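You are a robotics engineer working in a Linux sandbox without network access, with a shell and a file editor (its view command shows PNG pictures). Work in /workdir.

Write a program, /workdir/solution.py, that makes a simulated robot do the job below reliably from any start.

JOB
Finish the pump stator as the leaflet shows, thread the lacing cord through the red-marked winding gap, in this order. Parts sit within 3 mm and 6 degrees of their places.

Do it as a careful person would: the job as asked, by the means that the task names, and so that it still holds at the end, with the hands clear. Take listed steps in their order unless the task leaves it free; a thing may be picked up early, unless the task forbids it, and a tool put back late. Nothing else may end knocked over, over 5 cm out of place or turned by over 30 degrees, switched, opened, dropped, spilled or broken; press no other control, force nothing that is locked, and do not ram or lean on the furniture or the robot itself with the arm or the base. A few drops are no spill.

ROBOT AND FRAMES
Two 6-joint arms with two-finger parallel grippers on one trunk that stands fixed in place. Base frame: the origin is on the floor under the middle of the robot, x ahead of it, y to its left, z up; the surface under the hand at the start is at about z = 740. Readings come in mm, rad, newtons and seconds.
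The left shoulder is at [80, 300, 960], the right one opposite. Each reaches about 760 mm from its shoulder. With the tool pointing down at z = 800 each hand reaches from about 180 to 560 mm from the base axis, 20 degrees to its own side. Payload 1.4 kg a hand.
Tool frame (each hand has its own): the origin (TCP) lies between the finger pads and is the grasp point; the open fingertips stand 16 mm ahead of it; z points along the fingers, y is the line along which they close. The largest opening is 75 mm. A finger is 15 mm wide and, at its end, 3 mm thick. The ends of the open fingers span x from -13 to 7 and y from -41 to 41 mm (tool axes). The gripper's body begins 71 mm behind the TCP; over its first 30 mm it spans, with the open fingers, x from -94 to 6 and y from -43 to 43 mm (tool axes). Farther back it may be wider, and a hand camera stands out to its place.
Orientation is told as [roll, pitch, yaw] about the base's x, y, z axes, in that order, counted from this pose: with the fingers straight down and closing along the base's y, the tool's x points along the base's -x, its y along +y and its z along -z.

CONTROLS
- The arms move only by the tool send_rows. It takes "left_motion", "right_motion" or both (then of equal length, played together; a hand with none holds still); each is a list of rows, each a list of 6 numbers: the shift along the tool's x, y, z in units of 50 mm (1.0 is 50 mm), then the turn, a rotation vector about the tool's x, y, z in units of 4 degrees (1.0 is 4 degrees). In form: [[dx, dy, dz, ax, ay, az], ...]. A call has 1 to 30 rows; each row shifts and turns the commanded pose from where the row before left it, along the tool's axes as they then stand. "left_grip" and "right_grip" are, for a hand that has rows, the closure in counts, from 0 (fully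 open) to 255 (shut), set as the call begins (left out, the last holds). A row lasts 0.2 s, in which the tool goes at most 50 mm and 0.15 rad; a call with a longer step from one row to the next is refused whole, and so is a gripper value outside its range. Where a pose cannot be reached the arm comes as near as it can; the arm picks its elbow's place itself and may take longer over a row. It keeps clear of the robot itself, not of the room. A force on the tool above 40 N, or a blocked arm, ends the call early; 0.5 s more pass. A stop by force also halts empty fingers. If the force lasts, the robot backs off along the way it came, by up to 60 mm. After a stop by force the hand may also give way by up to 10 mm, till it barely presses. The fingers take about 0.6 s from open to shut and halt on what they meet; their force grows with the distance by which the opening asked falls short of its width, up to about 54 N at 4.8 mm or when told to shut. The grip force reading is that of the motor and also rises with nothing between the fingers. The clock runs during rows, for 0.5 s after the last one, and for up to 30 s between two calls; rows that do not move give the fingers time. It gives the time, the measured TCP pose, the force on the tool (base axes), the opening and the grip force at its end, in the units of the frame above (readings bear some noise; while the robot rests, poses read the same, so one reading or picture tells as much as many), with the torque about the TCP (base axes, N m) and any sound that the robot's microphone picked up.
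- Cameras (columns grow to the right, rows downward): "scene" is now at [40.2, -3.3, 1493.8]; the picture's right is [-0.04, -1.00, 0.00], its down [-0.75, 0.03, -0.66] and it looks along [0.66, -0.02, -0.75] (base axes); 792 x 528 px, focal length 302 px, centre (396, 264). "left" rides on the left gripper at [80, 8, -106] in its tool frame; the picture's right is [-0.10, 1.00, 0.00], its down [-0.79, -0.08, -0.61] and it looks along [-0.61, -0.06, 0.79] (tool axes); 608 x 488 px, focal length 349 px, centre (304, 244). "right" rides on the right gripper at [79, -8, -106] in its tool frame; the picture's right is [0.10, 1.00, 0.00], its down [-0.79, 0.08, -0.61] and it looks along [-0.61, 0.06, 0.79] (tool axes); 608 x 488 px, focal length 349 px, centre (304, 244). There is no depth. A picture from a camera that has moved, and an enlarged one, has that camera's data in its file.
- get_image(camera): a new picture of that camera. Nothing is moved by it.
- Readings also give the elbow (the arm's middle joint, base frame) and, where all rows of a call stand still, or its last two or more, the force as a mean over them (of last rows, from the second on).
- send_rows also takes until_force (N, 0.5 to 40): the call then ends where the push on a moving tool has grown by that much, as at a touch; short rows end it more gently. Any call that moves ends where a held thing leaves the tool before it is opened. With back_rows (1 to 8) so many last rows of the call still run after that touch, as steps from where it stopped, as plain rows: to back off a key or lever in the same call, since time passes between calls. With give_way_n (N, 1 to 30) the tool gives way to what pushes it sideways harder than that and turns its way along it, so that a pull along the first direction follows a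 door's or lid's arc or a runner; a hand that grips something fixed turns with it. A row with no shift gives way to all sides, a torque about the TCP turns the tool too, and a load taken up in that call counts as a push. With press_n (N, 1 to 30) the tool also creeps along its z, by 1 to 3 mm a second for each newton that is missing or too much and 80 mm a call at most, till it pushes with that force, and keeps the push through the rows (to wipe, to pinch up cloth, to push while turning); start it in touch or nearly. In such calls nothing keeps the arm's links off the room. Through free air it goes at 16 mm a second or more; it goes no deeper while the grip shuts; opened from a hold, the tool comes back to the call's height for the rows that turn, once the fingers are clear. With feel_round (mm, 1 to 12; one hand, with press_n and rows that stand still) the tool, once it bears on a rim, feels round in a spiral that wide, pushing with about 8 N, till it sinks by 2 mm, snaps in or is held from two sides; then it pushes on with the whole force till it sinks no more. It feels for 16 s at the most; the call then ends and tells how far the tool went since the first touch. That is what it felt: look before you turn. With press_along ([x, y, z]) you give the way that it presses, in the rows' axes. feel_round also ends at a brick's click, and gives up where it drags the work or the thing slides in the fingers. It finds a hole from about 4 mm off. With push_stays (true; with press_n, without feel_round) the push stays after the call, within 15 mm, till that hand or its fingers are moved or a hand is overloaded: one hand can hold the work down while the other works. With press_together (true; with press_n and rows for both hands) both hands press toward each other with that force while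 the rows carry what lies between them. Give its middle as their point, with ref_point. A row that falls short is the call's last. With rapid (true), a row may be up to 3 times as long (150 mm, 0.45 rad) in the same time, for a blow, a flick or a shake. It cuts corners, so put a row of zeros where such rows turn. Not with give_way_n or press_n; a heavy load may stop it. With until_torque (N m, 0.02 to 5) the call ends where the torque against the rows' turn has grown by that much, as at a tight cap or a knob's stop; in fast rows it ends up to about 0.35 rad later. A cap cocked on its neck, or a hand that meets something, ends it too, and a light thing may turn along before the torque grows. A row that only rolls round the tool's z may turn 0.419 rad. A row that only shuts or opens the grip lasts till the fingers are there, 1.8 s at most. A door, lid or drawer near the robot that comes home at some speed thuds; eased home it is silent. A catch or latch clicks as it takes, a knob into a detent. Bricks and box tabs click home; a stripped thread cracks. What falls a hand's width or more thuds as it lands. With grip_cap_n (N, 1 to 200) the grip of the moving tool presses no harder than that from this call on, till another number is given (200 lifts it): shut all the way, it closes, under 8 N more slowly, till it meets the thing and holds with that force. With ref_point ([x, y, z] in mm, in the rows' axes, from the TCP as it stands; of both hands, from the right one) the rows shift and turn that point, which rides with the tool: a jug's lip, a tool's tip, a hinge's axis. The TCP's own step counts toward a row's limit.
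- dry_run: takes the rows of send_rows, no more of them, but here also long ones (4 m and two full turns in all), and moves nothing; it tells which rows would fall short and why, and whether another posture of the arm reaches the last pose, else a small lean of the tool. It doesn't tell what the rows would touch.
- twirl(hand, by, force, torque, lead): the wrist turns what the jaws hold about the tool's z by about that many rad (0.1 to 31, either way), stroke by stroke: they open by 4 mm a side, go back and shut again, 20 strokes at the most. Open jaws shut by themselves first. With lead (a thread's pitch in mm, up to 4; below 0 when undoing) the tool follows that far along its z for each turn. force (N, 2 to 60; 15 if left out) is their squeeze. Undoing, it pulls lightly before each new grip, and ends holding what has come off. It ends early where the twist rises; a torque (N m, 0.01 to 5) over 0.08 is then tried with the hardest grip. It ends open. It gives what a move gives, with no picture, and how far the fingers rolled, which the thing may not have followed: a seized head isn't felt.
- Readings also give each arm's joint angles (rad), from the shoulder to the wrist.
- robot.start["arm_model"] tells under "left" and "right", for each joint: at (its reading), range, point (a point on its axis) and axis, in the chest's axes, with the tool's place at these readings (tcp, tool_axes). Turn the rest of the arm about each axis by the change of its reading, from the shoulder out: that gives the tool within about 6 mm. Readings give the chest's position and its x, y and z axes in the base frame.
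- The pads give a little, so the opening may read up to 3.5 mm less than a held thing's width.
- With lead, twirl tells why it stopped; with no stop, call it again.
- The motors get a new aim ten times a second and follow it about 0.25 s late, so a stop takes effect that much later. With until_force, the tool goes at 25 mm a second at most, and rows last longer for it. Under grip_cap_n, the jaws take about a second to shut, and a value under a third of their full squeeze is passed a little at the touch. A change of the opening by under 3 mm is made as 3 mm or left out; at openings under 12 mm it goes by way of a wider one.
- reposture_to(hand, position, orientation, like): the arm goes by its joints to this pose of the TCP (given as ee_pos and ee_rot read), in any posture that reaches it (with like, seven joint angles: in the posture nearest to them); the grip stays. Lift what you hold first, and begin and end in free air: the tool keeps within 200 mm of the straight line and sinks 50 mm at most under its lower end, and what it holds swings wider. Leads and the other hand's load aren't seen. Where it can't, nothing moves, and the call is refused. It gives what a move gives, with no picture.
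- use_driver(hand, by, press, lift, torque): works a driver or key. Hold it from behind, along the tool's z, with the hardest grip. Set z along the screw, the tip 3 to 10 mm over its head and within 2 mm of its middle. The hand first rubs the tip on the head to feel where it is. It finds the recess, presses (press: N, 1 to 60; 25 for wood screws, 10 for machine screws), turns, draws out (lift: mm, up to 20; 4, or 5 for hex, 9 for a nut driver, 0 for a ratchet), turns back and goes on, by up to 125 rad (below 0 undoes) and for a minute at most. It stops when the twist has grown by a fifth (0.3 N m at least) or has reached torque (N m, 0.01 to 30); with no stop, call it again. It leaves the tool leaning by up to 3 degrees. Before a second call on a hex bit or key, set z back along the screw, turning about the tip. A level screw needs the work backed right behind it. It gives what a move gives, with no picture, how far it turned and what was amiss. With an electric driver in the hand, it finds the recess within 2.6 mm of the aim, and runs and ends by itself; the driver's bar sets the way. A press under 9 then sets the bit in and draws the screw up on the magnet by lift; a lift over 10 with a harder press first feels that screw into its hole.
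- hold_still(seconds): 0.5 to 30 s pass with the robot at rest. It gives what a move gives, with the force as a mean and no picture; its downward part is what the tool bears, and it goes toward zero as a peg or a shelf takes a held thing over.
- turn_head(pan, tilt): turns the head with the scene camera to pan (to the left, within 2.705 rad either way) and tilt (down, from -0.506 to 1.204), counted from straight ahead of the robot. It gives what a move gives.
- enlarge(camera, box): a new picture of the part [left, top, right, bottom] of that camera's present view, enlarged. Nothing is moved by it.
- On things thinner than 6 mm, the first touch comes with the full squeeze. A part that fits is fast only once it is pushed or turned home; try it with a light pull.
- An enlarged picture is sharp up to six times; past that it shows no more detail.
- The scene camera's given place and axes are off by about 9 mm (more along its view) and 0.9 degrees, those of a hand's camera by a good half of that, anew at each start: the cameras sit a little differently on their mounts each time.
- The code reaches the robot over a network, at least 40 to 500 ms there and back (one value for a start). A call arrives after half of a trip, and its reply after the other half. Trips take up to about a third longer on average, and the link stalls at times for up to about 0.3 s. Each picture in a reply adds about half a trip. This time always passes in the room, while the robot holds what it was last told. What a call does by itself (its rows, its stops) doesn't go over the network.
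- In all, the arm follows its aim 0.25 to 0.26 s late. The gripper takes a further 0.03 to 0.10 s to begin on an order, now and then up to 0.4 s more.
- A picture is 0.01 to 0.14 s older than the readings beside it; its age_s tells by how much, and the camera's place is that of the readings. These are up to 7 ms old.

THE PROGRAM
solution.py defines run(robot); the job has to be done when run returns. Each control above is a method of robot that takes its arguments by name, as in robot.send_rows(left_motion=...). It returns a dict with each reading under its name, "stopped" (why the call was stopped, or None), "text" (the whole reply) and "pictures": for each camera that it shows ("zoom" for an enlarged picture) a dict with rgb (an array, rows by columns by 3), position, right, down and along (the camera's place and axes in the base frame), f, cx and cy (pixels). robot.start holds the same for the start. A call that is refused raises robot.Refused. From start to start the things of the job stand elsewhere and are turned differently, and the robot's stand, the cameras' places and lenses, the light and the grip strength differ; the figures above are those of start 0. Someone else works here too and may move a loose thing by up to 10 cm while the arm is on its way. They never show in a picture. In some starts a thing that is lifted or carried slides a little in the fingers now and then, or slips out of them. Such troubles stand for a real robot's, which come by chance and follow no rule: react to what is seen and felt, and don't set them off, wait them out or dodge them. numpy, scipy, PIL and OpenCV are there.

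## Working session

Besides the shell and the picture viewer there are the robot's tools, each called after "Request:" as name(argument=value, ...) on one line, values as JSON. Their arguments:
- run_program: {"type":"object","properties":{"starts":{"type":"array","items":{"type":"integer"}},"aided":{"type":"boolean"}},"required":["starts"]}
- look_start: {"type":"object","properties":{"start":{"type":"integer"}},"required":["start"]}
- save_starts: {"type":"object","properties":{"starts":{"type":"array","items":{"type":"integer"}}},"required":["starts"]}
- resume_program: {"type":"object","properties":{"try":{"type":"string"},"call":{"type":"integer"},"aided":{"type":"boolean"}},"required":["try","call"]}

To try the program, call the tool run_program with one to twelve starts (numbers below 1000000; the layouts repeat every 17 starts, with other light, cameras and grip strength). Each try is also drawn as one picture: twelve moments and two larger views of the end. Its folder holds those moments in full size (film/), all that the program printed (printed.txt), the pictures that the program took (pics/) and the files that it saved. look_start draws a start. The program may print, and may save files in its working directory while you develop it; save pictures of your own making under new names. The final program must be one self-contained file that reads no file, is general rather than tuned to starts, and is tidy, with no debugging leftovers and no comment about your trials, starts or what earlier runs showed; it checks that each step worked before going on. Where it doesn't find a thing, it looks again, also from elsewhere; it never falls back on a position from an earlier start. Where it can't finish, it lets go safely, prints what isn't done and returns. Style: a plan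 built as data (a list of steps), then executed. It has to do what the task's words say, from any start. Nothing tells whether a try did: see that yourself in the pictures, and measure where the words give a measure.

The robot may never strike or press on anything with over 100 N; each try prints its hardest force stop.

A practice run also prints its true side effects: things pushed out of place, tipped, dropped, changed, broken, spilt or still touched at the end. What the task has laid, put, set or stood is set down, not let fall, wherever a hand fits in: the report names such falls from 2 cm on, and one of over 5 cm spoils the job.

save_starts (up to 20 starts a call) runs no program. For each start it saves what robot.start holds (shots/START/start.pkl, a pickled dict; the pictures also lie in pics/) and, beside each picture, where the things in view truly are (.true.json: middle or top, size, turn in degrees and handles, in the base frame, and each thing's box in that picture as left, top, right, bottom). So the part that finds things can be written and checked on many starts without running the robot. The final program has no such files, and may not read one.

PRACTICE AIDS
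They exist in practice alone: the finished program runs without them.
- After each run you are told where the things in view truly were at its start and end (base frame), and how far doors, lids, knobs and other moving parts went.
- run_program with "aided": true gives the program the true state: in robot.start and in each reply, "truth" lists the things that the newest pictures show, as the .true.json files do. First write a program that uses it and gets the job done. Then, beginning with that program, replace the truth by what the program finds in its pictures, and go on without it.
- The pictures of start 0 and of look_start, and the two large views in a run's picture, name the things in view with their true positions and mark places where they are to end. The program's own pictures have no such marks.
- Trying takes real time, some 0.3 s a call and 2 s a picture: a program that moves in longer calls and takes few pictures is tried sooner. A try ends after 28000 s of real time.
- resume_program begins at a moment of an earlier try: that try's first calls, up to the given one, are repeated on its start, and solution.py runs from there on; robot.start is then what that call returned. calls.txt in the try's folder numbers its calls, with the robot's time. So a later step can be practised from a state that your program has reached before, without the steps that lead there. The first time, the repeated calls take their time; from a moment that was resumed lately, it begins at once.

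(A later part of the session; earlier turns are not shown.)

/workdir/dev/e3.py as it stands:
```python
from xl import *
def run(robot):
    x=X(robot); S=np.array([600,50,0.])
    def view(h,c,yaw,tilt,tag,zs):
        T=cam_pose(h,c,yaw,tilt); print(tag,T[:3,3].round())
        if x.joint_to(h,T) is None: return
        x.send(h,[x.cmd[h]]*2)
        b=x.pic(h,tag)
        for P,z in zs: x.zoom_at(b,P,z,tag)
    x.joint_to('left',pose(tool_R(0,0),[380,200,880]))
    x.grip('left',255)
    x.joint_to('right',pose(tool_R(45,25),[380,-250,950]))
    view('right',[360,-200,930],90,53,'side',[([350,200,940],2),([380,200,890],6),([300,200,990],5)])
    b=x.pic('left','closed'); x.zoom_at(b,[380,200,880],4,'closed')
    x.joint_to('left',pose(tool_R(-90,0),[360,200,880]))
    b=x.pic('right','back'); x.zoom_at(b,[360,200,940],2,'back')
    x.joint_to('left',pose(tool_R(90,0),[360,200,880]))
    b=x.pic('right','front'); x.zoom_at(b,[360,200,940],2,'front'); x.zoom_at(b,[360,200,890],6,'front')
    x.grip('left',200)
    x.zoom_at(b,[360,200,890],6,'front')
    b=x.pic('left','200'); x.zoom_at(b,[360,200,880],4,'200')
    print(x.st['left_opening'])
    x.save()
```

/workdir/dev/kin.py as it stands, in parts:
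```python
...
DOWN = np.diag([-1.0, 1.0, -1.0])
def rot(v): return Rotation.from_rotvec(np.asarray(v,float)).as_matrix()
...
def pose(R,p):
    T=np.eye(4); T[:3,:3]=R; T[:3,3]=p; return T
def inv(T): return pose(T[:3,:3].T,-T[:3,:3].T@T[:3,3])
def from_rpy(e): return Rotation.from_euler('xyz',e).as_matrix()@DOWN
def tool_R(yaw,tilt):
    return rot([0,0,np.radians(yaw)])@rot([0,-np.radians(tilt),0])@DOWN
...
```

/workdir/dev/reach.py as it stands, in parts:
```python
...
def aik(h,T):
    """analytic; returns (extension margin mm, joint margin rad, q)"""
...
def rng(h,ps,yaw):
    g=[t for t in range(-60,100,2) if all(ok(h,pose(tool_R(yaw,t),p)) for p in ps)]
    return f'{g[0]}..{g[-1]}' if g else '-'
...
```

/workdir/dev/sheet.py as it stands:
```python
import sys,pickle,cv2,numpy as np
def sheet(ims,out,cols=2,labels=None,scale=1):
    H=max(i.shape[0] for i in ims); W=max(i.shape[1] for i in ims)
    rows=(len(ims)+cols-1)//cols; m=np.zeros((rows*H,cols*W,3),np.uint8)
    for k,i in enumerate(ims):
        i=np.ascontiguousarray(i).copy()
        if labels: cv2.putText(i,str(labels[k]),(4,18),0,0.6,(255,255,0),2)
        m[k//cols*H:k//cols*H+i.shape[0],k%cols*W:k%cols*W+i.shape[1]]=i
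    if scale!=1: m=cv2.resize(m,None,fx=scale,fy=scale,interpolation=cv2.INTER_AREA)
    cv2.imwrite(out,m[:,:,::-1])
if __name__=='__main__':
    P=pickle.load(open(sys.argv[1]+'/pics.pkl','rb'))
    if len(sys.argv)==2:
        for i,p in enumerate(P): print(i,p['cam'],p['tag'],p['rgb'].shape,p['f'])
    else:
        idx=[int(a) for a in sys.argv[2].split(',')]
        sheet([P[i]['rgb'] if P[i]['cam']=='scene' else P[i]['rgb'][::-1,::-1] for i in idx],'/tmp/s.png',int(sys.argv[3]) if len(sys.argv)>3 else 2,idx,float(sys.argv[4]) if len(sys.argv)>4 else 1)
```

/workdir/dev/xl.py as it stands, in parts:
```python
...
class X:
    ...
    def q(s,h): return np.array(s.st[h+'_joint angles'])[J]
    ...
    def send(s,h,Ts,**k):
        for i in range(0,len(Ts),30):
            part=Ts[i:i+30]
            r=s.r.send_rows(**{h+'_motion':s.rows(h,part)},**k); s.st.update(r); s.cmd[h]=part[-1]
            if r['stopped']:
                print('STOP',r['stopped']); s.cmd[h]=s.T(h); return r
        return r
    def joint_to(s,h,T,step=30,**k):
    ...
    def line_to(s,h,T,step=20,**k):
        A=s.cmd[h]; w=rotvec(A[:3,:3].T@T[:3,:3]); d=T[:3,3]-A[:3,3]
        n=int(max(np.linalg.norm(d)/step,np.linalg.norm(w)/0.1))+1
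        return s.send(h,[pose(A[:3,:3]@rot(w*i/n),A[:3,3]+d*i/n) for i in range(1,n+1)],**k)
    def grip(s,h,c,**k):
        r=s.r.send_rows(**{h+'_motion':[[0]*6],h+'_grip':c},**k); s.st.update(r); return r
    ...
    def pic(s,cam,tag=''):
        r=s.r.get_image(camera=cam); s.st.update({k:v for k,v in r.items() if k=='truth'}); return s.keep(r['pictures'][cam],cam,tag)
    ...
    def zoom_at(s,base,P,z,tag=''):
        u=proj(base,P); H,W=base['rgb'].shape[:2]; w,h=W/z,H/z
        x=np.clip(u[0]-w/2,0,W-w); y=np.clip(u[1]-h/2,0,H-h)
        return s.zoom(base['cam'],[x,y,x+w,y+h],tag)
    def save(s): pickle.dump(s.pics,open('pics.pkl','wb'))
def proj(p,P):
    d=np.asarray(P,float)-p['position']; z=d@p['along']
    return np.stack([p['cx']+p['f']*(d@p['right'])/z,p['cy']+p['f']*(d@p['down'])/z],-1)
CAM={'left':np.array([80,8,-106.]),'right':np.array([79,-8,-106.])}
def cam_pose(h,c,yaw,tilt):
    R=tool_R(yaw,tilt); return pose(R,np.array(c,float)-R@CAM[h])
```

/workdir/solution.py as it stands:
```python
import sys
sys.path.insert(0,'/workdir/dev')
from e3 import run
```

View /tmp/s.png

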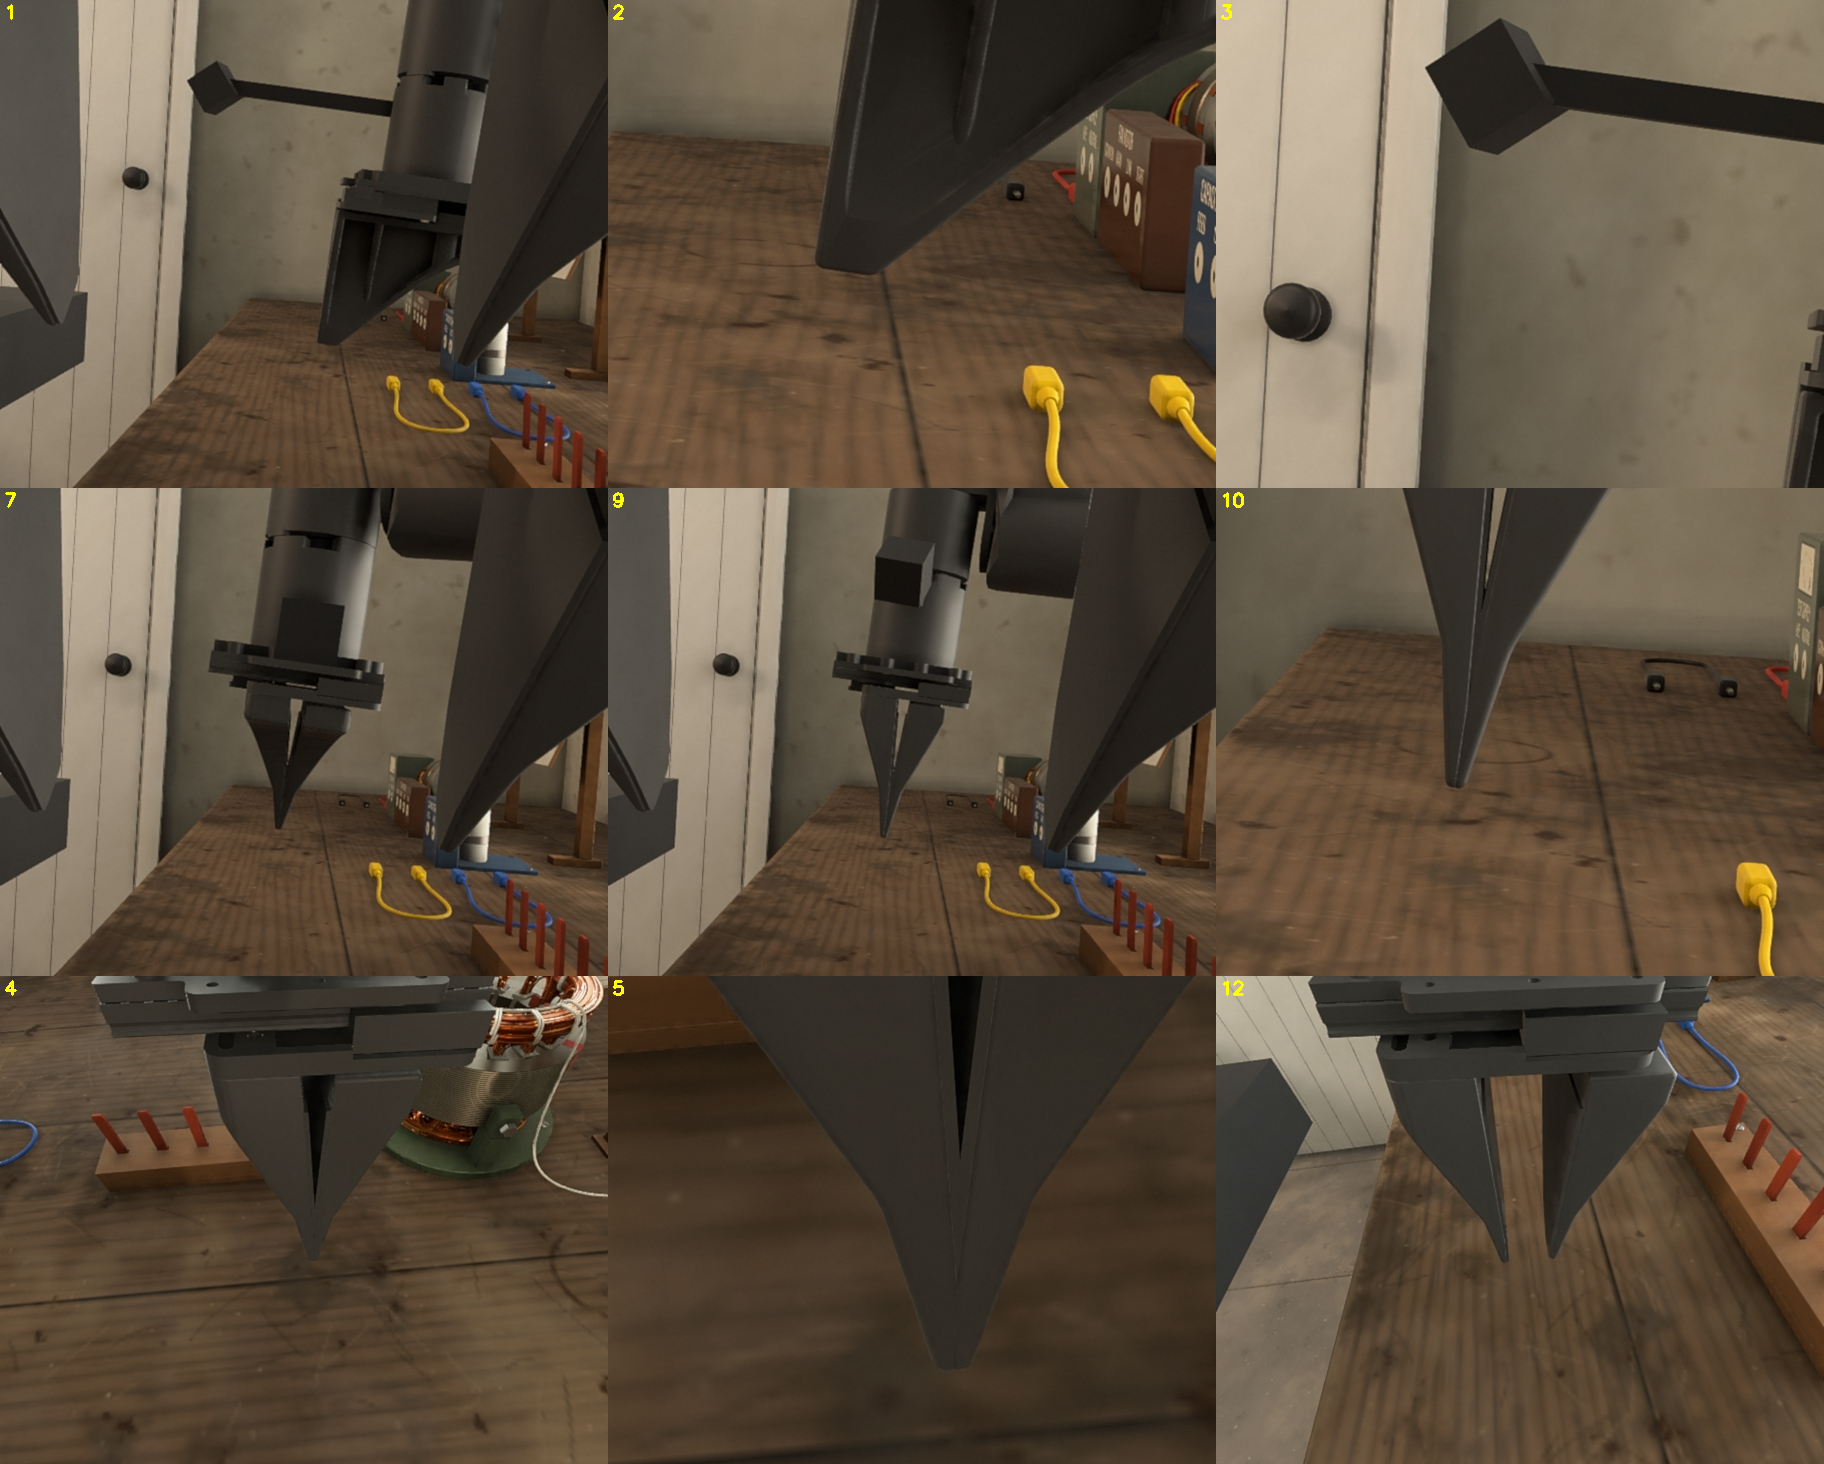

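```bash
cd /workdir/dev; cat > /tmp/a.py <<'EOF'
import sys; sys.path.insert(0,'/workdir/dev')
from xl import *
np.set_printoptions(precision=1,suppress=True)
P=pickle.load(open('/workdir/runs/006_start0/pics.pkl','rb'))
def bp(i,uv,axis,val,off=(0,0)):
    p=P[i]; u,v=607-(uv[0]-off[0]),487-(uv[1]-off[1])
    d=p['along']+p['right']*(u-p['cx'])/p['f']+p['down']*(v-p['cy'])/p['f']
    T=inv(pose(from_rpy(p['state']['left_ee_rot']),p['state']['left_ee_pos']))
    o=T[:3,:3]@p['position']+T[:3,3]; d=T[:3,:3]@d
    return o+d*(val-o[axis])/d[axis]
print('finger');
for uv in [(817,262),(878,272),(848,10),(985,187),(1090,103),(1215,30)]: print(bp(2,uv,1,-1,(608,0)))
print('cube')
for uv in [(1426,67),(1469,143),(1549,100),(1500,19),(1498,154),(1560,104),(1545,66),(1820,102),(1820,143)]: print(bp(3,uv,1,0,(1216,0)))
print('body')
for uv in [(322,343),(337,205),(341,183),(352,170),(384,172),(398,78),(487,90),(405,0)]: print(bp(1,uv,1,0))
print('front')
for uv in [(1446,786),(1467,786),(1442,636),(1521,640),(1404,490),(1607,490)]: print(bp(10,uv,0,7,(1216,488)))
for uv in [(884,836),(860,700),(943,708),(834,660),(970,690),(876,553),(920,560),(875,600),(921,606),(869,650),(957,660)]: print(bp(9,uv,0,7,(608,488)),bp(9,uv,0,95,(608,488)),bp(9,uv,0,-43,(608,488)))
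from reach import *
for S in [(600,50),(600,0),(600,-50),(550,100),(550,50),(550,0),(550,-50),(500,150)]:
    print('=====',S)
    for k in range(3):
        p=[(S[0]-75,S[1]-250-48*k,z) for z in(775,800)]
        print('rack',k,'L',{y:rng('left',p,y) for y in(-90,90)},'R',{y:rng('right',p,y) for y in(-90,90)})
    for f in(22.5,-22.5,-67.5):
        p=[(S[0]+64*np.cos(np.radians(f)),S[1]+64*np.sin(np.radians(f)),z) for z in(875,895)]
        print('sep',f,'L',{y:rng('left',p,f+y) for y in(0,-90,90)},'R',{y:rng('right',p,f+y) for y in(0,-90,90)})
EOF
python3 /tmp/a.py
```

```text
finger
[16.8 -1.  -6.4]
[ 5.1 -1.  -5.6]
[ 14.8  -1.  -54.7]
[-13.7  -1.  -23.4]
[-32.1  -1.  -40.9]
[-54.4  -1.  -56.6]
cube
[ 104.5    0.  -150.4]
[  93.     0.  -133.5]
[  75.3    0.  -144.8]
[  88.2    0.  -162.7]
[  86.1    0.  -131.5]
[  72.6    0.  -144. ]
[  76.8    0.  -152.5]
[  13.     0.  -148.7]
[  12.2    0.  -139.3]
body
[13.9  0.  -5.3]
[ 11.8   0.  -84.7]
[ 10.5   0.  -97.4]
[   4.9    0.  -105.3]
[ -13.4    0.  -105.6]
[ -17.     0.  -159.7]
[ -67.6    0.  -156.4]
[ -17.4    0.  -204.5]
front
[ 7.  12.5  0.2]
[ 7.   8.6 -0.2]
[  7.   15.5 -27.8]
[  7.    0.7 -28.3]
[  7.   24.9 -54.5]
[  7.  -13.  -57.6]
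[ 7.  10.1 -0.3] [ 95.    7.3 -12.2] [-43.   11.6   6.4]
[  7.   29.8 -75.4] [ 95.   22.6 -70.5] [-43.   33.9 -78.3]
[  7.  -17.  -74.6] [ 95.  -13.7 -69.8] [-43.  -18.9 -77.3]
[  7.   46.4 -96.8] [ 95.   35.5 -87.1] [ -43.    52.6 -102.4]
[  7.  -31.2 -85.8] [ 95.  -24.7 -78.6] [-43.  -34.9 -90. ]
[   7.    27.6 -158.9] [  95.    20.9 -135.2] [ -43.    31.4 -172.3]
[   7.     2.5 -156.6] [  95.     1.4 -133.5] [ -43.     3.1 -169.8]
[   7.    26.  -132.4] [  95.    19.6 -114.6] [ -43.    29.6 -142.4]
[   7.    -0.1 -130.8] [  95.    -0.6 -113.4] [ -43.     0.1 -140.7]
[   7.   27. -104.] [ 95.   20.5 -92.6] [ -43.    30.8 -110.4]
[   7.   -22.7 -102. ] [ 95.  -18.1 -91.1] [ -43.   -25.2 -108.2]
===== (600, 50)
rack 0 L {-90: '68..98', 90: '-'} R {-90: '-60..38', 90: '-28..76'}
rack 1 L {-90: '-', 90: '-'} R {-90: '-60..48', 90: '-40..66'}
rack 2 L {-90: '-', 90: '-'} R {-90: '-56..56', 90: '-54..58'}
sep 22.5 L {0: '54..98', -90: '58..98', 90: '-'} R {0: '60..98', -90: '-', 90: '-'}
sep -22.5 L {0: '48..98', -90: '-', 90: '-'} R {0: '78..98', -90: '-', 90: '66..98'}
sep -67.5 L {0: '54..98', -90: '-', 90: '64..98'} R {0: '-', -90: '-', 90: '42..98'}
===== (600, 0)
rack 0 L {-90: '-', 90: '-'} R {-90: '-60..48', 90: '-42..66'}
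rack 1 L {-90: '-', 90: '-'} R {-90: '-56..58', 90: '-54..58'}
rack 2 L {-90: '-', 90: '-'} R {-90: '-42..66', 90: '-60..50'}
sep 22.5 L {0: '66..98', -90: '62..98', 90: '-'} R {0: '54..98', -90: '-', 90: '-'}
sep -22.5 L {0: '54..98', -90: '-', 90: '-'} R {0: '66..98', -90: '-', 90: '62..98'}
sep -67.5 L {0: '58..98', -90: '-', 90: '78..98'} R {0: '-', -90: '-', 90: '36..98'}
===== (600, -50)
rack 0 L {-90: '-', 90: '-'} R {-90: '-54..58', 90: '-54..58'}
rack 1 L {-90: '-', 90: '-'} R {-90: '-42..66', 90: '-60..50'}
rack 2 L {-90: '-', 90: '-'} R {-90: '-28..76', 90: '-60..40'}
sep 22.5 L {0: '78..98', -90: '66..98', 90: '-'} R {0: '48..98', -90: '-', 90: '-'}
sep -22.5 L {0: '60..98', -90: '-', 90: '-'} R {0: '54..98', -90: '-', 90: '58..98'}
sep -67.5 L {0: '66..98', -90: '-', 90: '-'} R {0: '-', -90: '-', 90: '32..98'}
===== (550, 100)
rack 0 L {-90: '40..98', 90: '-'} R {-90: '-60..26', 90: '-32..86'}
rack 1 L {-90: '50..98', 90: '-'} R {-90: '-60..36', 90: '-42..76'}
rack 2 L {-90: '62..98', 90: '-'} R {-90: '-60..44', 90: '-54..66'}
sep 22.5 L {0: '34..98', -90: '38..98', 90: '-'} R {0: '58..98', -90: '-', 90: '-'}
sep -22.5 L {0: '32..98', -90: '-', 90: '-'} R {0: '80..98', -90: '-', 90: '56..98'}
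sep -67.5 L {0: '34..98', -90: '-', 90: '38..98'} R {0: '-', -90: '-', 90: '38..98'}
===== (550, 50)
rack 0 L {-90: '50..98', 90: '-'} R {-90: '-60..36', 90: '-44..74'}
rack 1 L {-90: '64..98', 90: '-'} R {-90: '-60..46', 90: '-54..66'}
rack 2 L {-90: '-', 90: '-'} R {-90: '-60..54', 90: '-60..56'}
sep 22.5 L {0: '42..98', -90: '42..98', 90: '-'} R {0: '50..98', -90: '-', 90: '-'}
sep -22.5 L {0: '36..98', -90: '-', 90: '-'} R {0: '64..98', -90: '-', 90: '50..98'}
sep -67.5 L {0: '40..98', -90: '-', 90: '50..98'} R {0: '-', -90: '-', 90: '32..98'}
===== (550, 0)
rack 0 L {-90: '64..98', 90: '-'} R {-90: '-60..46', 90: '-54..64'}
rack 1 L {-90: '-', 90: '-'} R {-90: '-60..54', 90: '-60..56'}
rack 2 L {-90: '-', 90: '-'} R {-90: '-56..64', 90: '-60..46'}
sep 22.5 L {0: '52..98', -90: '46..98', 90: '-'} R {0: '42..98', -90: '-', 90: '-'}
sep -22.5 L {0: '42..98', -90: '-', 90: '-'} R {0: '52..98', -90: '-', 90: '46..98'}
sep -67.5 L {0: '46..98', -90: '-', 90: '66..98'} R {0: '-', -90: '-', 90: '26..94'}
===== (550, -50)
rack 0 L {-90: '-', 90: '-'} R {-90: '-60..56', 90: '-60..56'}
rack 1 L {-90: '-', 90: '-'} R {-90: '-56..64', 90: '-60..46'}
rack 2 L {-90: '-', 90: '-'} R {-90: '-44..74', 90: '-60..36'}
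sep 22.5 L {0: '64..98', -90: '50..98', 90: '-'} R {0: '36..98', -90: '-', 90: '-'}
sep -22.5 L {0: '50..98', -90: '-', 90: '-'} R {0: '42..98', -90: '-', 90: '42..98'}
sep -67.5 L {0: '52..98', -90: '-', 90: '84..94'} R {0: '-', -90: '-', 90: '22..92'}
===== (500, 150)
rack 0 L {-90: '16..90', 90: '-'} R {-90: '-60..6', 90: '-30..88'}
rack 1 L {-90: '28..94', 90: '-'} R {-90: '-60..20', 90: '-42..86'}
rack 2 L {-90: '38..98', 90: '-'} R {-90: '-60..30', 90: '-52..74'}
sep 22.5 L {0: '16..92', -90: '18..92', 90: '-'} R {0: '58..98', -90: '-', 90: '-'}
sep -22.5 L {0: '18..90', -90: '-', 90: '-'} R {0: '86..92', -90: '-', 90: '52..98'}
sep -67.5 L {0: '14..92', -90: '-', 90: '14..92'} R {0: '-', -90: '-', 90: '36..98'}
```

```bash
cd /workdir/dev; cat > /tmp/a.py <<'EOF'
import sys; sys.path.insert(0,'/workdir/dev')
from xl import *
from reach import *
from scipy.optimize import differential_evolution
np.set_printoptions(precision=1,suppress=True)
S=np.array([500,150,0.])
hp=np.array([[7,41,16],[7,-41,16],[-13,41,16],[-13,-41,16],[6,60,-71],[6,-60,-71],[-94,60,-50],[-94,-60,-50],[105,8,-110],[-43,0,-200],[7,50,-30],[7,-50,-30]])
AL={'left':np.array([-.61,-.06,.79]),'right':np.array([-.61,.06,.79])}
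def best(h,tgt,want,dist):
    def f(v):
        T=pose(rot(v[3:])@DOWN,v[:3]); e,q=aik(h,T)
        pen=max(0,8-e)+100*(max(0,abs(q[3])-1.45)+max(0,abs(q[4])-1.45)+max(0,abs(q[5])-2.0))
        P=hp@T[:3,:3].T+T[:3,3]; r=np.hypot(*(P-S)[:,:2].T)
        pen+=np.maximum(0,np.minimum(945-P[:,2],120-r)).sum()+np.maximum(0,830-P[:,2]).sum()+np.maximum(0,P[:,0]-620).sum()
        c=T[:3,:3]@CAM[h]+T[:3,3]; d=tgt-c; D=np.linalg.norm(d); d/=D
        ang=np.degrees(np.arccos(d@(T[:3,:3]@AL[h])))
        dl=T[:3,:3].T@d
        return pen+max(0,ang-22)+np.degrees(np.arccos(d@want))+abs(D-dist)*0.1
    r=differential_evolution(f,[(300,650),(-100,400),(830,1150),(-2,2),(-2,2),(-2.5,2.5)],seed=1,maxiter=120,popsize=12,tol=1e-3,polish=False)
    print(h,r.fun.round(1),list(r.x.round(3)))
    return r.x
out=[]
out.append(('left',best('left',S+[0,0,850],np.array([0,0,-1.]),220)))
out.append(('left',best('left',S+[55,-25,860],np.array([0,0,-1.]),200)))
out.append(('right',best('right',S+[25,-58,860],np.array([0,0,-1.]),200)))
pickle.dump(out,open('/tmp/tops.pkl','wb'))
EOF
time python3 /tmp/a.py
```

```text
left 1.8 [np.float64(492.083), np.float64(197.768), np.float64(964.019), np.float64(-0.264), np.float64(0.19), np.float64(1.884)]
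left 2.9 [np.float64(513.39), np.float64(100.464), np.float64(964.498), np.float64(0.337), np.float64(0.133), np.float64(-2.408)]
right 6.9 [np.float64(547.019), np.float64(133.546), np.float64(995.162), np.float64(-1.052), np.float64(-0.467), np.float64(2.5)]
real	0m4.262s
user	0m3.714s
sys	0m0.168s
```

```bash
cd /workdir; cat > dev/e4.py <<'EOF'
from xl import *
def run(robot):
    x=X(robot); S=np.array([500,150,0.])
    def shots(h,tag,zs):
        x.send(h,[x.cmd[h]]*2)
        b=x.pic(h,tag)
        for P,z in zs: x.zoom_at(b,P,z,tag)
    def pol(r,a,z): return S+[r*np.cos(np.radians(a)),r*np.sin(np.radians(a)),z]
    x.joint_to('left',pose(tool_R(0,10),[400,300,990]))
    x.joint_to('left',pose(rot([-0.264,0.19,1.884])@DOWN,[430,300,990]))
    x.joint_to('left',pose(rot([-0.264,0.19,1.884])@DOWN,[492,198,970]))
    shots('left','top',[(pol(0,0,850),2)]+[(pol(55,a,850),4) for a in(22,-22,-67,90,-135)])
    x.joint_to('left',pose(rot([-0.264,0.19,1.884])@DOWN,[430,300,990]))
    x.joint_to('left',pose(tool_R(0,30),[400,300,990]))
    x.grip('left',225)
    for a,yaw,t in((-11.25,-11.25,50),(-33.75,-33.75,45),(33.75,-56.25,45)):
        x.joint_to('left',pose(tool_R(yaw,t),pol(44,a,975)))
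        x.line_to('left',pose(tool_R(yaw,t),pol(44,a,915)))
        shots('left',f'slot{a}',[(pol(20,a,850),1.6),(pol(44,a,845),3),(pol(44,a,838),6)])
        x.line_to('left',pose(tool_R(yaw,t),pol(44,a,975)))
    x.joint_to('left',pose(tool_R(0,30),[400,300,990]))
    x.joint_to('right',pose(tool_R(30,30),[400,-150,980]))
    for c,yaw,t in ((pol(200,-110,960),70,25),(pol(190,-135,870),45,45)):
        x.joint_to('right',cam_pose('right',c,yaw,t))
        shots('right','obs',[(pol(0,0,840),2),(pol(44,0,845),5),(pol(60,-135,845),5)])
    x.save()
EOF
sed -i 's/e3/e4/' solution.py
```

```text
(no output)
```

Request:
run_program(starts=[16])

```text
start 16: the program ran to its end; ended at 49 s after 52 calls; force stops 0; side effects: none; picture: runs/007_start16/film.png
truly, at the start (base frame, mm): slot wedge middle [446.0, 465.0, 779.0], turned -90.0 degrees; slot wedge middle [446.0, 429.0, 779.0], turned -90.0 degrees; slot wedge middle [446.0, 393.0, 779.0], turned -90.0 degrees; slot wedge middle [446.0, 357.0, 779.0], turned -90.0 degrees; slot wedge middle [446.0, 321.0, 779.0], turned -90.0 degrees; slot wedge middle [446.0, 285.0, 779.0], turned -90.0 degrees; phase separator middle [425.0, -100.0, 766.0], turned -90.0 degrees; phase separator middle [425.0, -148.0, 766.0], turned -90.0 degrees; phase separator middle [425.0, -196.0, 766.0], turned -90.0 degrees; red lead sleeve middle [425.0, -282.0, 782.0], turned -90.0 degrees; yellow lead sleeve middle [425.0, -319.0, 782.0], turned -90.0 degrees; blue lead sleeve middle [425.0, -245.0, 782.0], turned -90.0 degrees; lacing cord middle [406.0, 47.0, 772.0]; red-marked winding gap top [454.0, 104.0, 843.0], turned -45.0 degrees; lacing bodkin middle [443.0, -6.0, 742.0], turned -90.0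 degrees; pump stator leaflet middle [758.0, 133.0, 873.0], turned -85.0 degrees
truly, at the end (base frame, mm): slot wedge middle [446.0, 465.0, 779.0], turned -90.0 degrees; slot wedge middle [446.0, 429.0, 779.0], turned -90.0 degrees; slot wedge middle [446.0, 393.0, 779.0], turned -90.0 degrees; slot wedge middle [446.0, 357.0, 779.0], turned -90.0 degrees; slot wedge middle [446.0, 321.0, 779.0], turned -90.0 degrees; slot wedge middle [446.0, 285.0, 779.0], turned -90.0 degrees; phase separator middle [425.0, -100.0, 766.0], turned -90.0 degrees; phase separator middle [425.0, -148.0, 766.0], turned -90.0 degrees; phase separator middle [425.0, -196.0, 766.0], turned -90.0 degrees; red lead sleeve middle [425.0, -282.0, 782.0], turned -90.0 degrees; yellow lead sleeve middle [425.0, -319.0, 782.0], turned -90.0 degrees; blue lead sleeve middle [425.0, -245.0, 782.0], turned -90.0 degrees; lacing cord middle [409.0, 48.0, 772.0]; red-marked winding gap top [454.0, 104.0, 843.0], turned -45.0 degrees; pump stator leaflet middle [758.0, 133.0, 873.0], turned -85.0 degrees; yellow patch lead middle [400.0, 649.0, 743.0]
```

```bash
cd /workdir; python3 dev/sheet.py runs/007_start16 1,2,3,4,5,6 3; cp /tmp/s.png /tmp/s1.png;  python3 dev/sheet.py runs/007_start16 8,9,10,16,17,20 3
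```

```text
(no output)
```

View /tmp/s1.png

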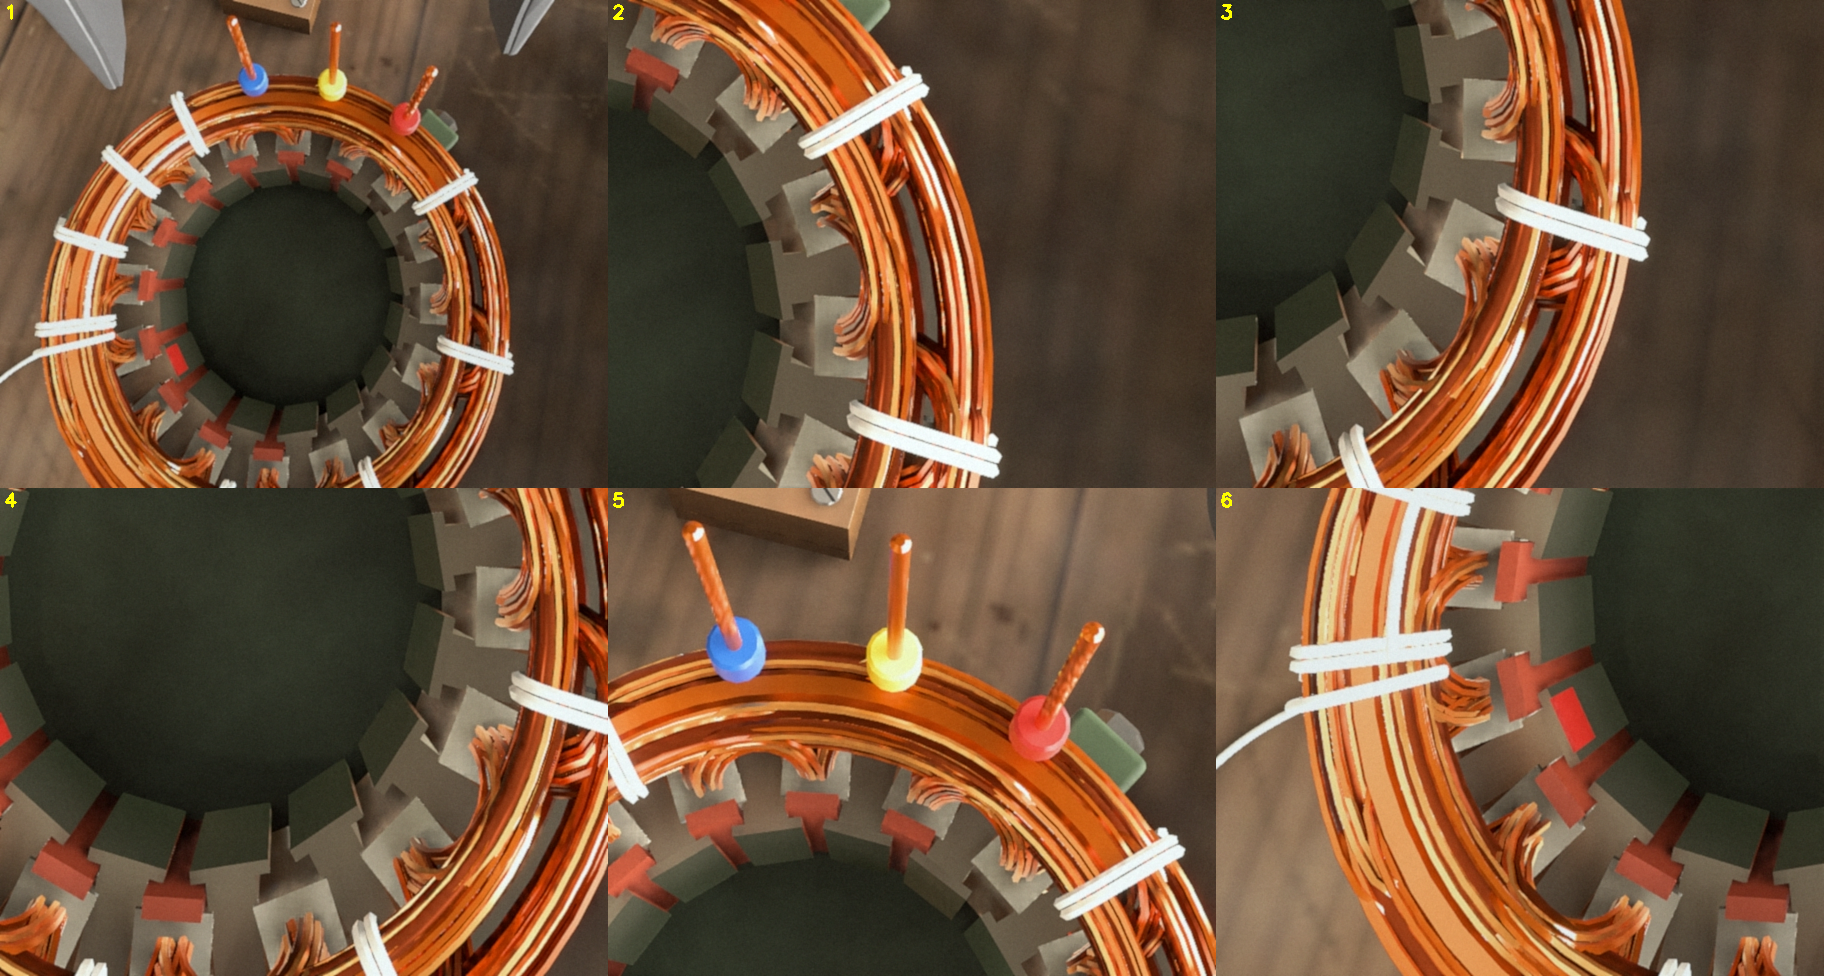

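View /tmp/s.png

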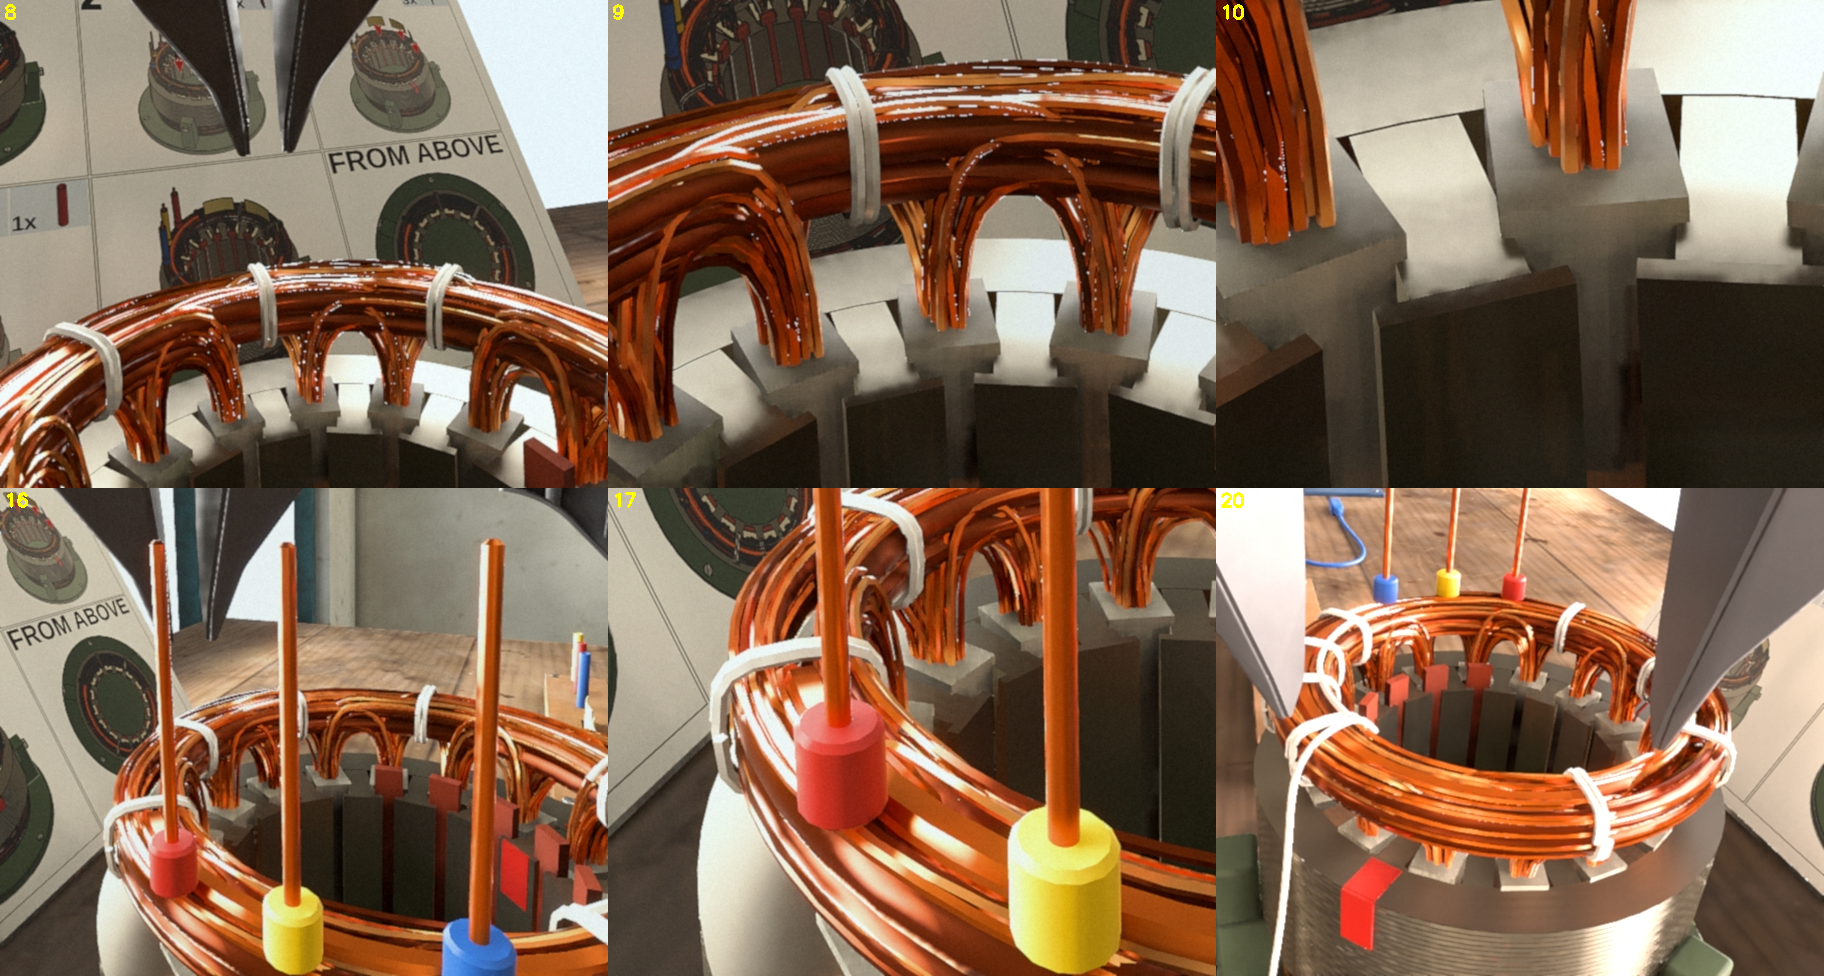

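```bash
cd /workdir/dev
cat > ba.py <<'EOF'
from xl import *
from scipy.optimize import least_squares
np.set_printoptions(precision=2,suppress=True)
A=pickle.load(open('/workdir/runs/005_start7/pics.pkl','rb'));B=pickle.load(open('/workdir/runs/007_start16/pics.pkl','rb'))
S=np.array([500,150,0.])
par=dict(rl=68,ztip=925,zcol=877,rw=44,zw=842,R=80,rm=72,wm=4,zm=820,zt=835,rb=40,wt=6,rt=42,rc=46,wc=6,zc=837,ro=60,ab=112.5,ar=67.5)
def L(a,r,t,z):
    a=np.radians(a); return S+[r*np.cos(a)-t*np.sin(a),r*np.sin(a)+t*np.cos(a),z]
ang=lambda p,c:{'b':p['ab'],'y':90,'r':p['ar']}[c]
tip=lambda c:lambda p:L(ang(p,c),p['rl'],0,p['ztip'])
col=lambda c:lambda p:L(ang(p,c),p['rl'],0,p['zcol'])
wed=lambda a:lambda p:L(a,p['rw'],0,p['zw'])
g=lambda a,r,t,s,z:lambda p:L(a,p[r],s*p[t],p[z])
obs=[]
def add(pic,grp,off,l):
    for f,uv in l: obs.append((pic,grp,f,np.array([607-(uv[0]-off[0]),487-(uv[1]-off[1])])))
add(A[1],0,(608,0),[(tip('b'),(671,122)),(tip('y'),(675,64)),(tip('r'),(709,16)),(col('b'),(717,272)),(col('y'),(714,207)),(col('r'),(739,153))])
add(A[2],0,(1216,0),[(wed(78.75),(1281,391)),(g(0,'rb','wt',1,'zt'),(1515,277)),(g(0,'rb','wt',-1,'zt'),(1585,275))])
add(A[3],0,(0,488),[(g(0,'rb','wt',1,'zt'),(293,784)),(g(0,'rb','wt',-1,'zt'),(398,780)),(g(22.5,'rb','wt',-1,'zt'),(261,791)),(g(22.5,'rb','wt',1,'zt'),(163,827)),(g(-22.5,'rb','wt',1,'zt'),(431,784)),(g(-22.5,'rb','wt',-1,'zt'),(536,809))])
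add(B[5],1,(608,488),[(tip('b'),(693,527)),(tip('y'),(901,540)),(tip('r'),(1095,629)),(col('b'),(735,642)),(col('y'),(897,652)),(col('r'),(1047,722)),(wed(123.75),(714,818)),(wed(101.25),(813,803)),(wed(78.75),(911,824))])
add(B[4],1,(0,488),[(wed(-101.25),(63,877)),(wed(-78.75),(172,908))])
add(B[6],1,(1216,488),[(wed(-168.75),(1510,570)),(wed(-146.25),(1512,686)),(wed(-123.75),(1560,793)),(wed(-101.25),(1646,868)),(wed(-78.75),(1757,901))])
add(B[16],2,(0,488),[(tip('r'),(157,540)),(tip('y'),(287,543)),(tip('b'),(492,539)),(col('r'),(171,840)),(col('y'),(292,903)),(col('b'),(482,941)),(wed(-78.75),(389,767)),(wed(-101.25),(446,778))])
add(A[10],3,(1216,0),[(tip('b'),(1400,35)),(tip('y'),(1439,39)),(tip('r'),(1486,42)),(col('b'),(1401,160)),(col('y'),(1438,157)),(col('r'),(1486,155)),(g(-135,'R','wm',-1,'zt'),(1531,321)),(g(-135,'R','wm',1,'zt'),(1561,321)),(g(-135,'R','wm',-1,'zm'),(1531,375)),(g(-135,'R','wm',1,'zm'),(1561,375)),(g(-135,'rm','wm',-1,'zt'),(1532,308))])
add(A[11],3,(0,488),[(g(-135,'R','wm',-1,'zt'),(341,924)),(g(-135,'R','wm',1,'zt'),(433,927)),(g(-135,'rm','wm',-1,'zt'),(341,886)),(g(-135,'rm','wm',1,'zt'),(428,889)),(g(-123.75,'ro','wc',-1,'zc'),(437,874)),(g(-123.75,'ro','wc',1,'zc'),(553,870)),(g(-146.25,'ro','wc',-1,'zc'),(214,864)),(g(-146.25,'ro','wc',1,'zc'),(325,872)),(g(-146.25,'rc','wc',1,'zc'),(351,837)),(g(-123.75,'rc','wc',-1,'zc'),(406,839))])
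add(B[20],4,(1216,488),[(col('b'),(1385,577)),(col('y'),(1448,571)),(col('r'),(1515,576)),(g(-135,'R','wm',-1,'zt'),(1340,890)),(g(-135,'R','wm',1,'zt'),(1371,903)),(g(-135,'rm','wm',-1,'zt'),(1374,858)),(g(-135,'rm','wm',1,'zt'),(1402,869)),(g(-135,'R','wm',-1,'zm'),(1342,938)),(g(-135,'R','wm',1,'zm'),(1372,950)),(wed(78.75),(1479,664)),(wed(101.25),(1436,666))])
add(B[10],5,(1216,0),[(g(0,'rb','wt',1,'zt'),(1378,326)),(g(0,'rb','wt',-1,'zt'),(1576,285)),(g(-22.5,'rb','wt',1,'zt'),(1636,279)),(g(0,'rt','wt',1,'zt'),(1375,310)),(g(0,'rt','wt',-1,'zt'),(1568,266)),(g(-22.5,'rt','wt',1,'zt'),(1636,258)),(g(-11.25,'rc','wc',1,'zc'),(1498,209)),(g(-11.25,'rc','wc',-1,'zc'),(1688,196)),(g(-11.25,'ro','wc',1,'zc'),(1483,83)),(g(-11.25,'ro','wc',-1,'zc'),(1654,68)),(g(22.5,'rb','wt',-1,'zt'),(1322,351))])
add(B[8],5,(0,0),[(wed(-78.75),(551,447)),(g(-45,'rb','wt',-1,'zt'),(456,457)),(g(22.5,'rb','wt',1,'zt'),(211,462))])
keys=[k for k in par if k!='zt']
def cam(pic,v):
    R=rot(v[:3]); d=dict(pic)
    for k in('right','down','along'): d[k]=R@pic[k]
    d['position']=pic['position']+v[3:]; return d
def res(x):
    p=dict(par); p.update(zip(keys,x)); V=x[len(keys):].reshape(-1,6)
    r=[proj(cam(pic,V[gr]),f(p))-uv for pic,gr,f,uv in obs]
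    return np.r_[np.concatenate(r),(V[:,:3]/0.06).ravel(),(V[:,3:]/8).ravel()]
x=least_squares(res,np.r_[[par[k] for k in keys],np.zeros(36)],loss='soft_l1',x_scale='jac').x
print({k:round(float(v),2) for k,v in zip(keys,x)}); V=x[len(keys):].reshape(-1,6)
print(np.c_[np.degrees(V[:,:3]),V[:,3:]]); print(np.abs(res(x)[:2*len(obs)]).reshape(-1,2).max(1).round(1))
pickle.dump(V,open('/tmp/V.pkl','wb'))
EOF
python3 ba.py
```

```text
{'rl': 65.99, 'ztip': 928.54, 'zcol': 873.72, 'rw': 44.47, 'zw': 846.08, 'R': 75.21, 'rm': 62.0, 'wm': 4.47, 'zm': 818.47, 'rb': 40.88, 'wt': 6.23, 'rt': 42.58, 'rc': 47.03, 'wc': 6.14, 'zc': 836.24, 'ro': 61.03, 'ab': 112.57, 'ar': 67.34}
[[ -2.71   0.72   3.4    1.46   2.4    1.2 ]
 [ -0.89   1.59   1.8   13.02   8.44  -2.31]
 [ -0.54   2.11   1.17   1.64   2.87  -3.2 ]
 [  4.75   0.39  -0.69 -12.25  -1.35  -0.46]
 [ -0.89  -2.57  -3.15  -5.95   9.47  -0.37]
 [ -0.72   3.25   0.79   8.88   3.72  -1.22]]
[ 2.8  1.7  1.3  1.2  1.3  1.8  1.8  3.2  2.1  1.   0.7  0.4  1.2  0.8
  0.4  0.2  0.5  0.4  0.7  0.7  2.3  3.9  2.4  2.9  3.9  0.5  0.9  1.7
  1.1  5.1  6.5  0.8  0.8  2.3  0.3  0.3  0.9  0.3  0.2  0.5  0.6  0.6
  0.9  0.5  0.2  1.   0.4  0.9  0.7  1.9  1.2  0.2  0.6  1.9  2.3  0.6
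  0.7  2.   0.7  1.7  1.6  1.6  0.5  1.4  0.9  1.1  1.3  0.7  2.1  2.1
  1.3  2.   1.1  0.3  2.2  0.2  2.5  1.2  0.8  1.1  0.8  1.4  3.1  2.
 18.4]
```

```bash
cd /workdir/dev; cat > /tmp/a.py <<'EOF'
exec(open('/workdir/dev/ba.py').read().split("print({k")[0])
V=x[len(keys):].reshape(-1,6)
def ray(pic,gr,uv,off):
    p=cam(pic,V[gr]); u,v=607-(uv[0]-off[0]),487-(uv[1]-off[1])
    return p['position']-S,p['along']+p['right']*(u-p['cx'])/p['f']+p['down']*(v-p['cy'])/p['f']
def atz(pic,gr,uv,off,z):
    o,d=ray(pic,gr,uv,off); P=o+d*(z-o[2])/d[2]; return np.array([np.hypot(*P[:2]),np.degrees(np.arctan2(P[1],P[0])),z])
def atr(pic,gr,uv,off,r,far=False):
    o,d=ray(pic,gr,uv,off); a=d[:2]@d[:2];b=o[:2]@d[:2];c=o[:2]@o[:2]-r*r; t=(-b+(1 if far else -1)*np.sqrt(max(0,b*b-a*c)))/a; P=o+t*d; return np.array([np.hypot(*P[:2]),np.degrees(np.arctan2(P[1],P[0])),P[2]])
print('ring top view z=860')
for uv in [(862,258),(897,245),(906,240),(920,238),(972,222),(866,350),(916,340),(925,330),(942,330),(991,325)]: print(uv,atz(B[2],1,uv,(608,0),860))
for uv in [(1470,300),(1500,345),(1512,380),(1524,388),(1562,405)]: print(uv,atz(B[3],1,uv,(1216,0),860))
print('ties')
for uv in [(800,141),(808,157),(920,76),(928,92),(855,402),(850,424),(1000,452),(994,476)]: print(uv,atz(B[2],1,uv,(608,0),864))
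for uv in [(176,95),(202,152),(105,152),(157,192),(57,230),(125,252),(36,330),(115,322),(365,460),(229,484)]: print(uv,atz(B[1],1,uv,(0,0),864))
print('side')
for uv in [(380,738),(380,670),(380,598)]: print(uv,atr(A[11],3,uv,(0,488),72),atr(A[11],3,uv,(0,488),66))
for uv in [(1546,483),(1361,200),(1725,200)]: print(uv,atr(A[10],3,uv,(1216,0),75))
for uv in [(1548,1463),(1548,1453),(1430,1395),(1670,1405)]: print(uv,atz(A[9],3,uv,(1216,976),748),atz(A[9],3,uv,(1216,976),740))
print('legs')
for uv in [(243,840),(315,840),(222,742),(335,760),(447,850),(518,850)]: print(uv,atr(A[11],3,uv,(0,488),57))
print('collar')
for uv in [(797,770),(886,770),(841,826),(820,640),(848,640),(1010,900),(1121,900),(1049,700),(1080,700)]: print(uv,atr(B[17],2,uv,(608,488),66), )
print('inner mark')
for uv in [(501,841),(529,851),(528,908),(500,897)]: print(uv,atr(B[16],2,uv,(0,488),41,True))
print('bore bottom')
for uv in [(1447,440),(1505,447),(1590,440)]: print(uv,atr(A[2],0,uv,(1216,0),41.3,True))
print('channel')
for uv in [(1500,235),(1675,228),(1676,255),(1528,272),(1399,268)]: print(uv,atz(B[10],5,uv,(1216,0),835))
EOF
python3 /tmp/a.py
```

```text
Traceback (most recent call last):
  File "/tmp/a.py", line 1, in <module>
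    exec(open('/workdir/dev/ba.py').read().split("print({k")[0])
    ~~~~^^^^^^^^^^^^^^^^^^^^^^^^^^^^^^^^^^^^^^^^^^^^^^^^^^^^^^^^
  File "<string>", line 1, in <module>
ModuleNotFoundError: No module named 'xl'
```

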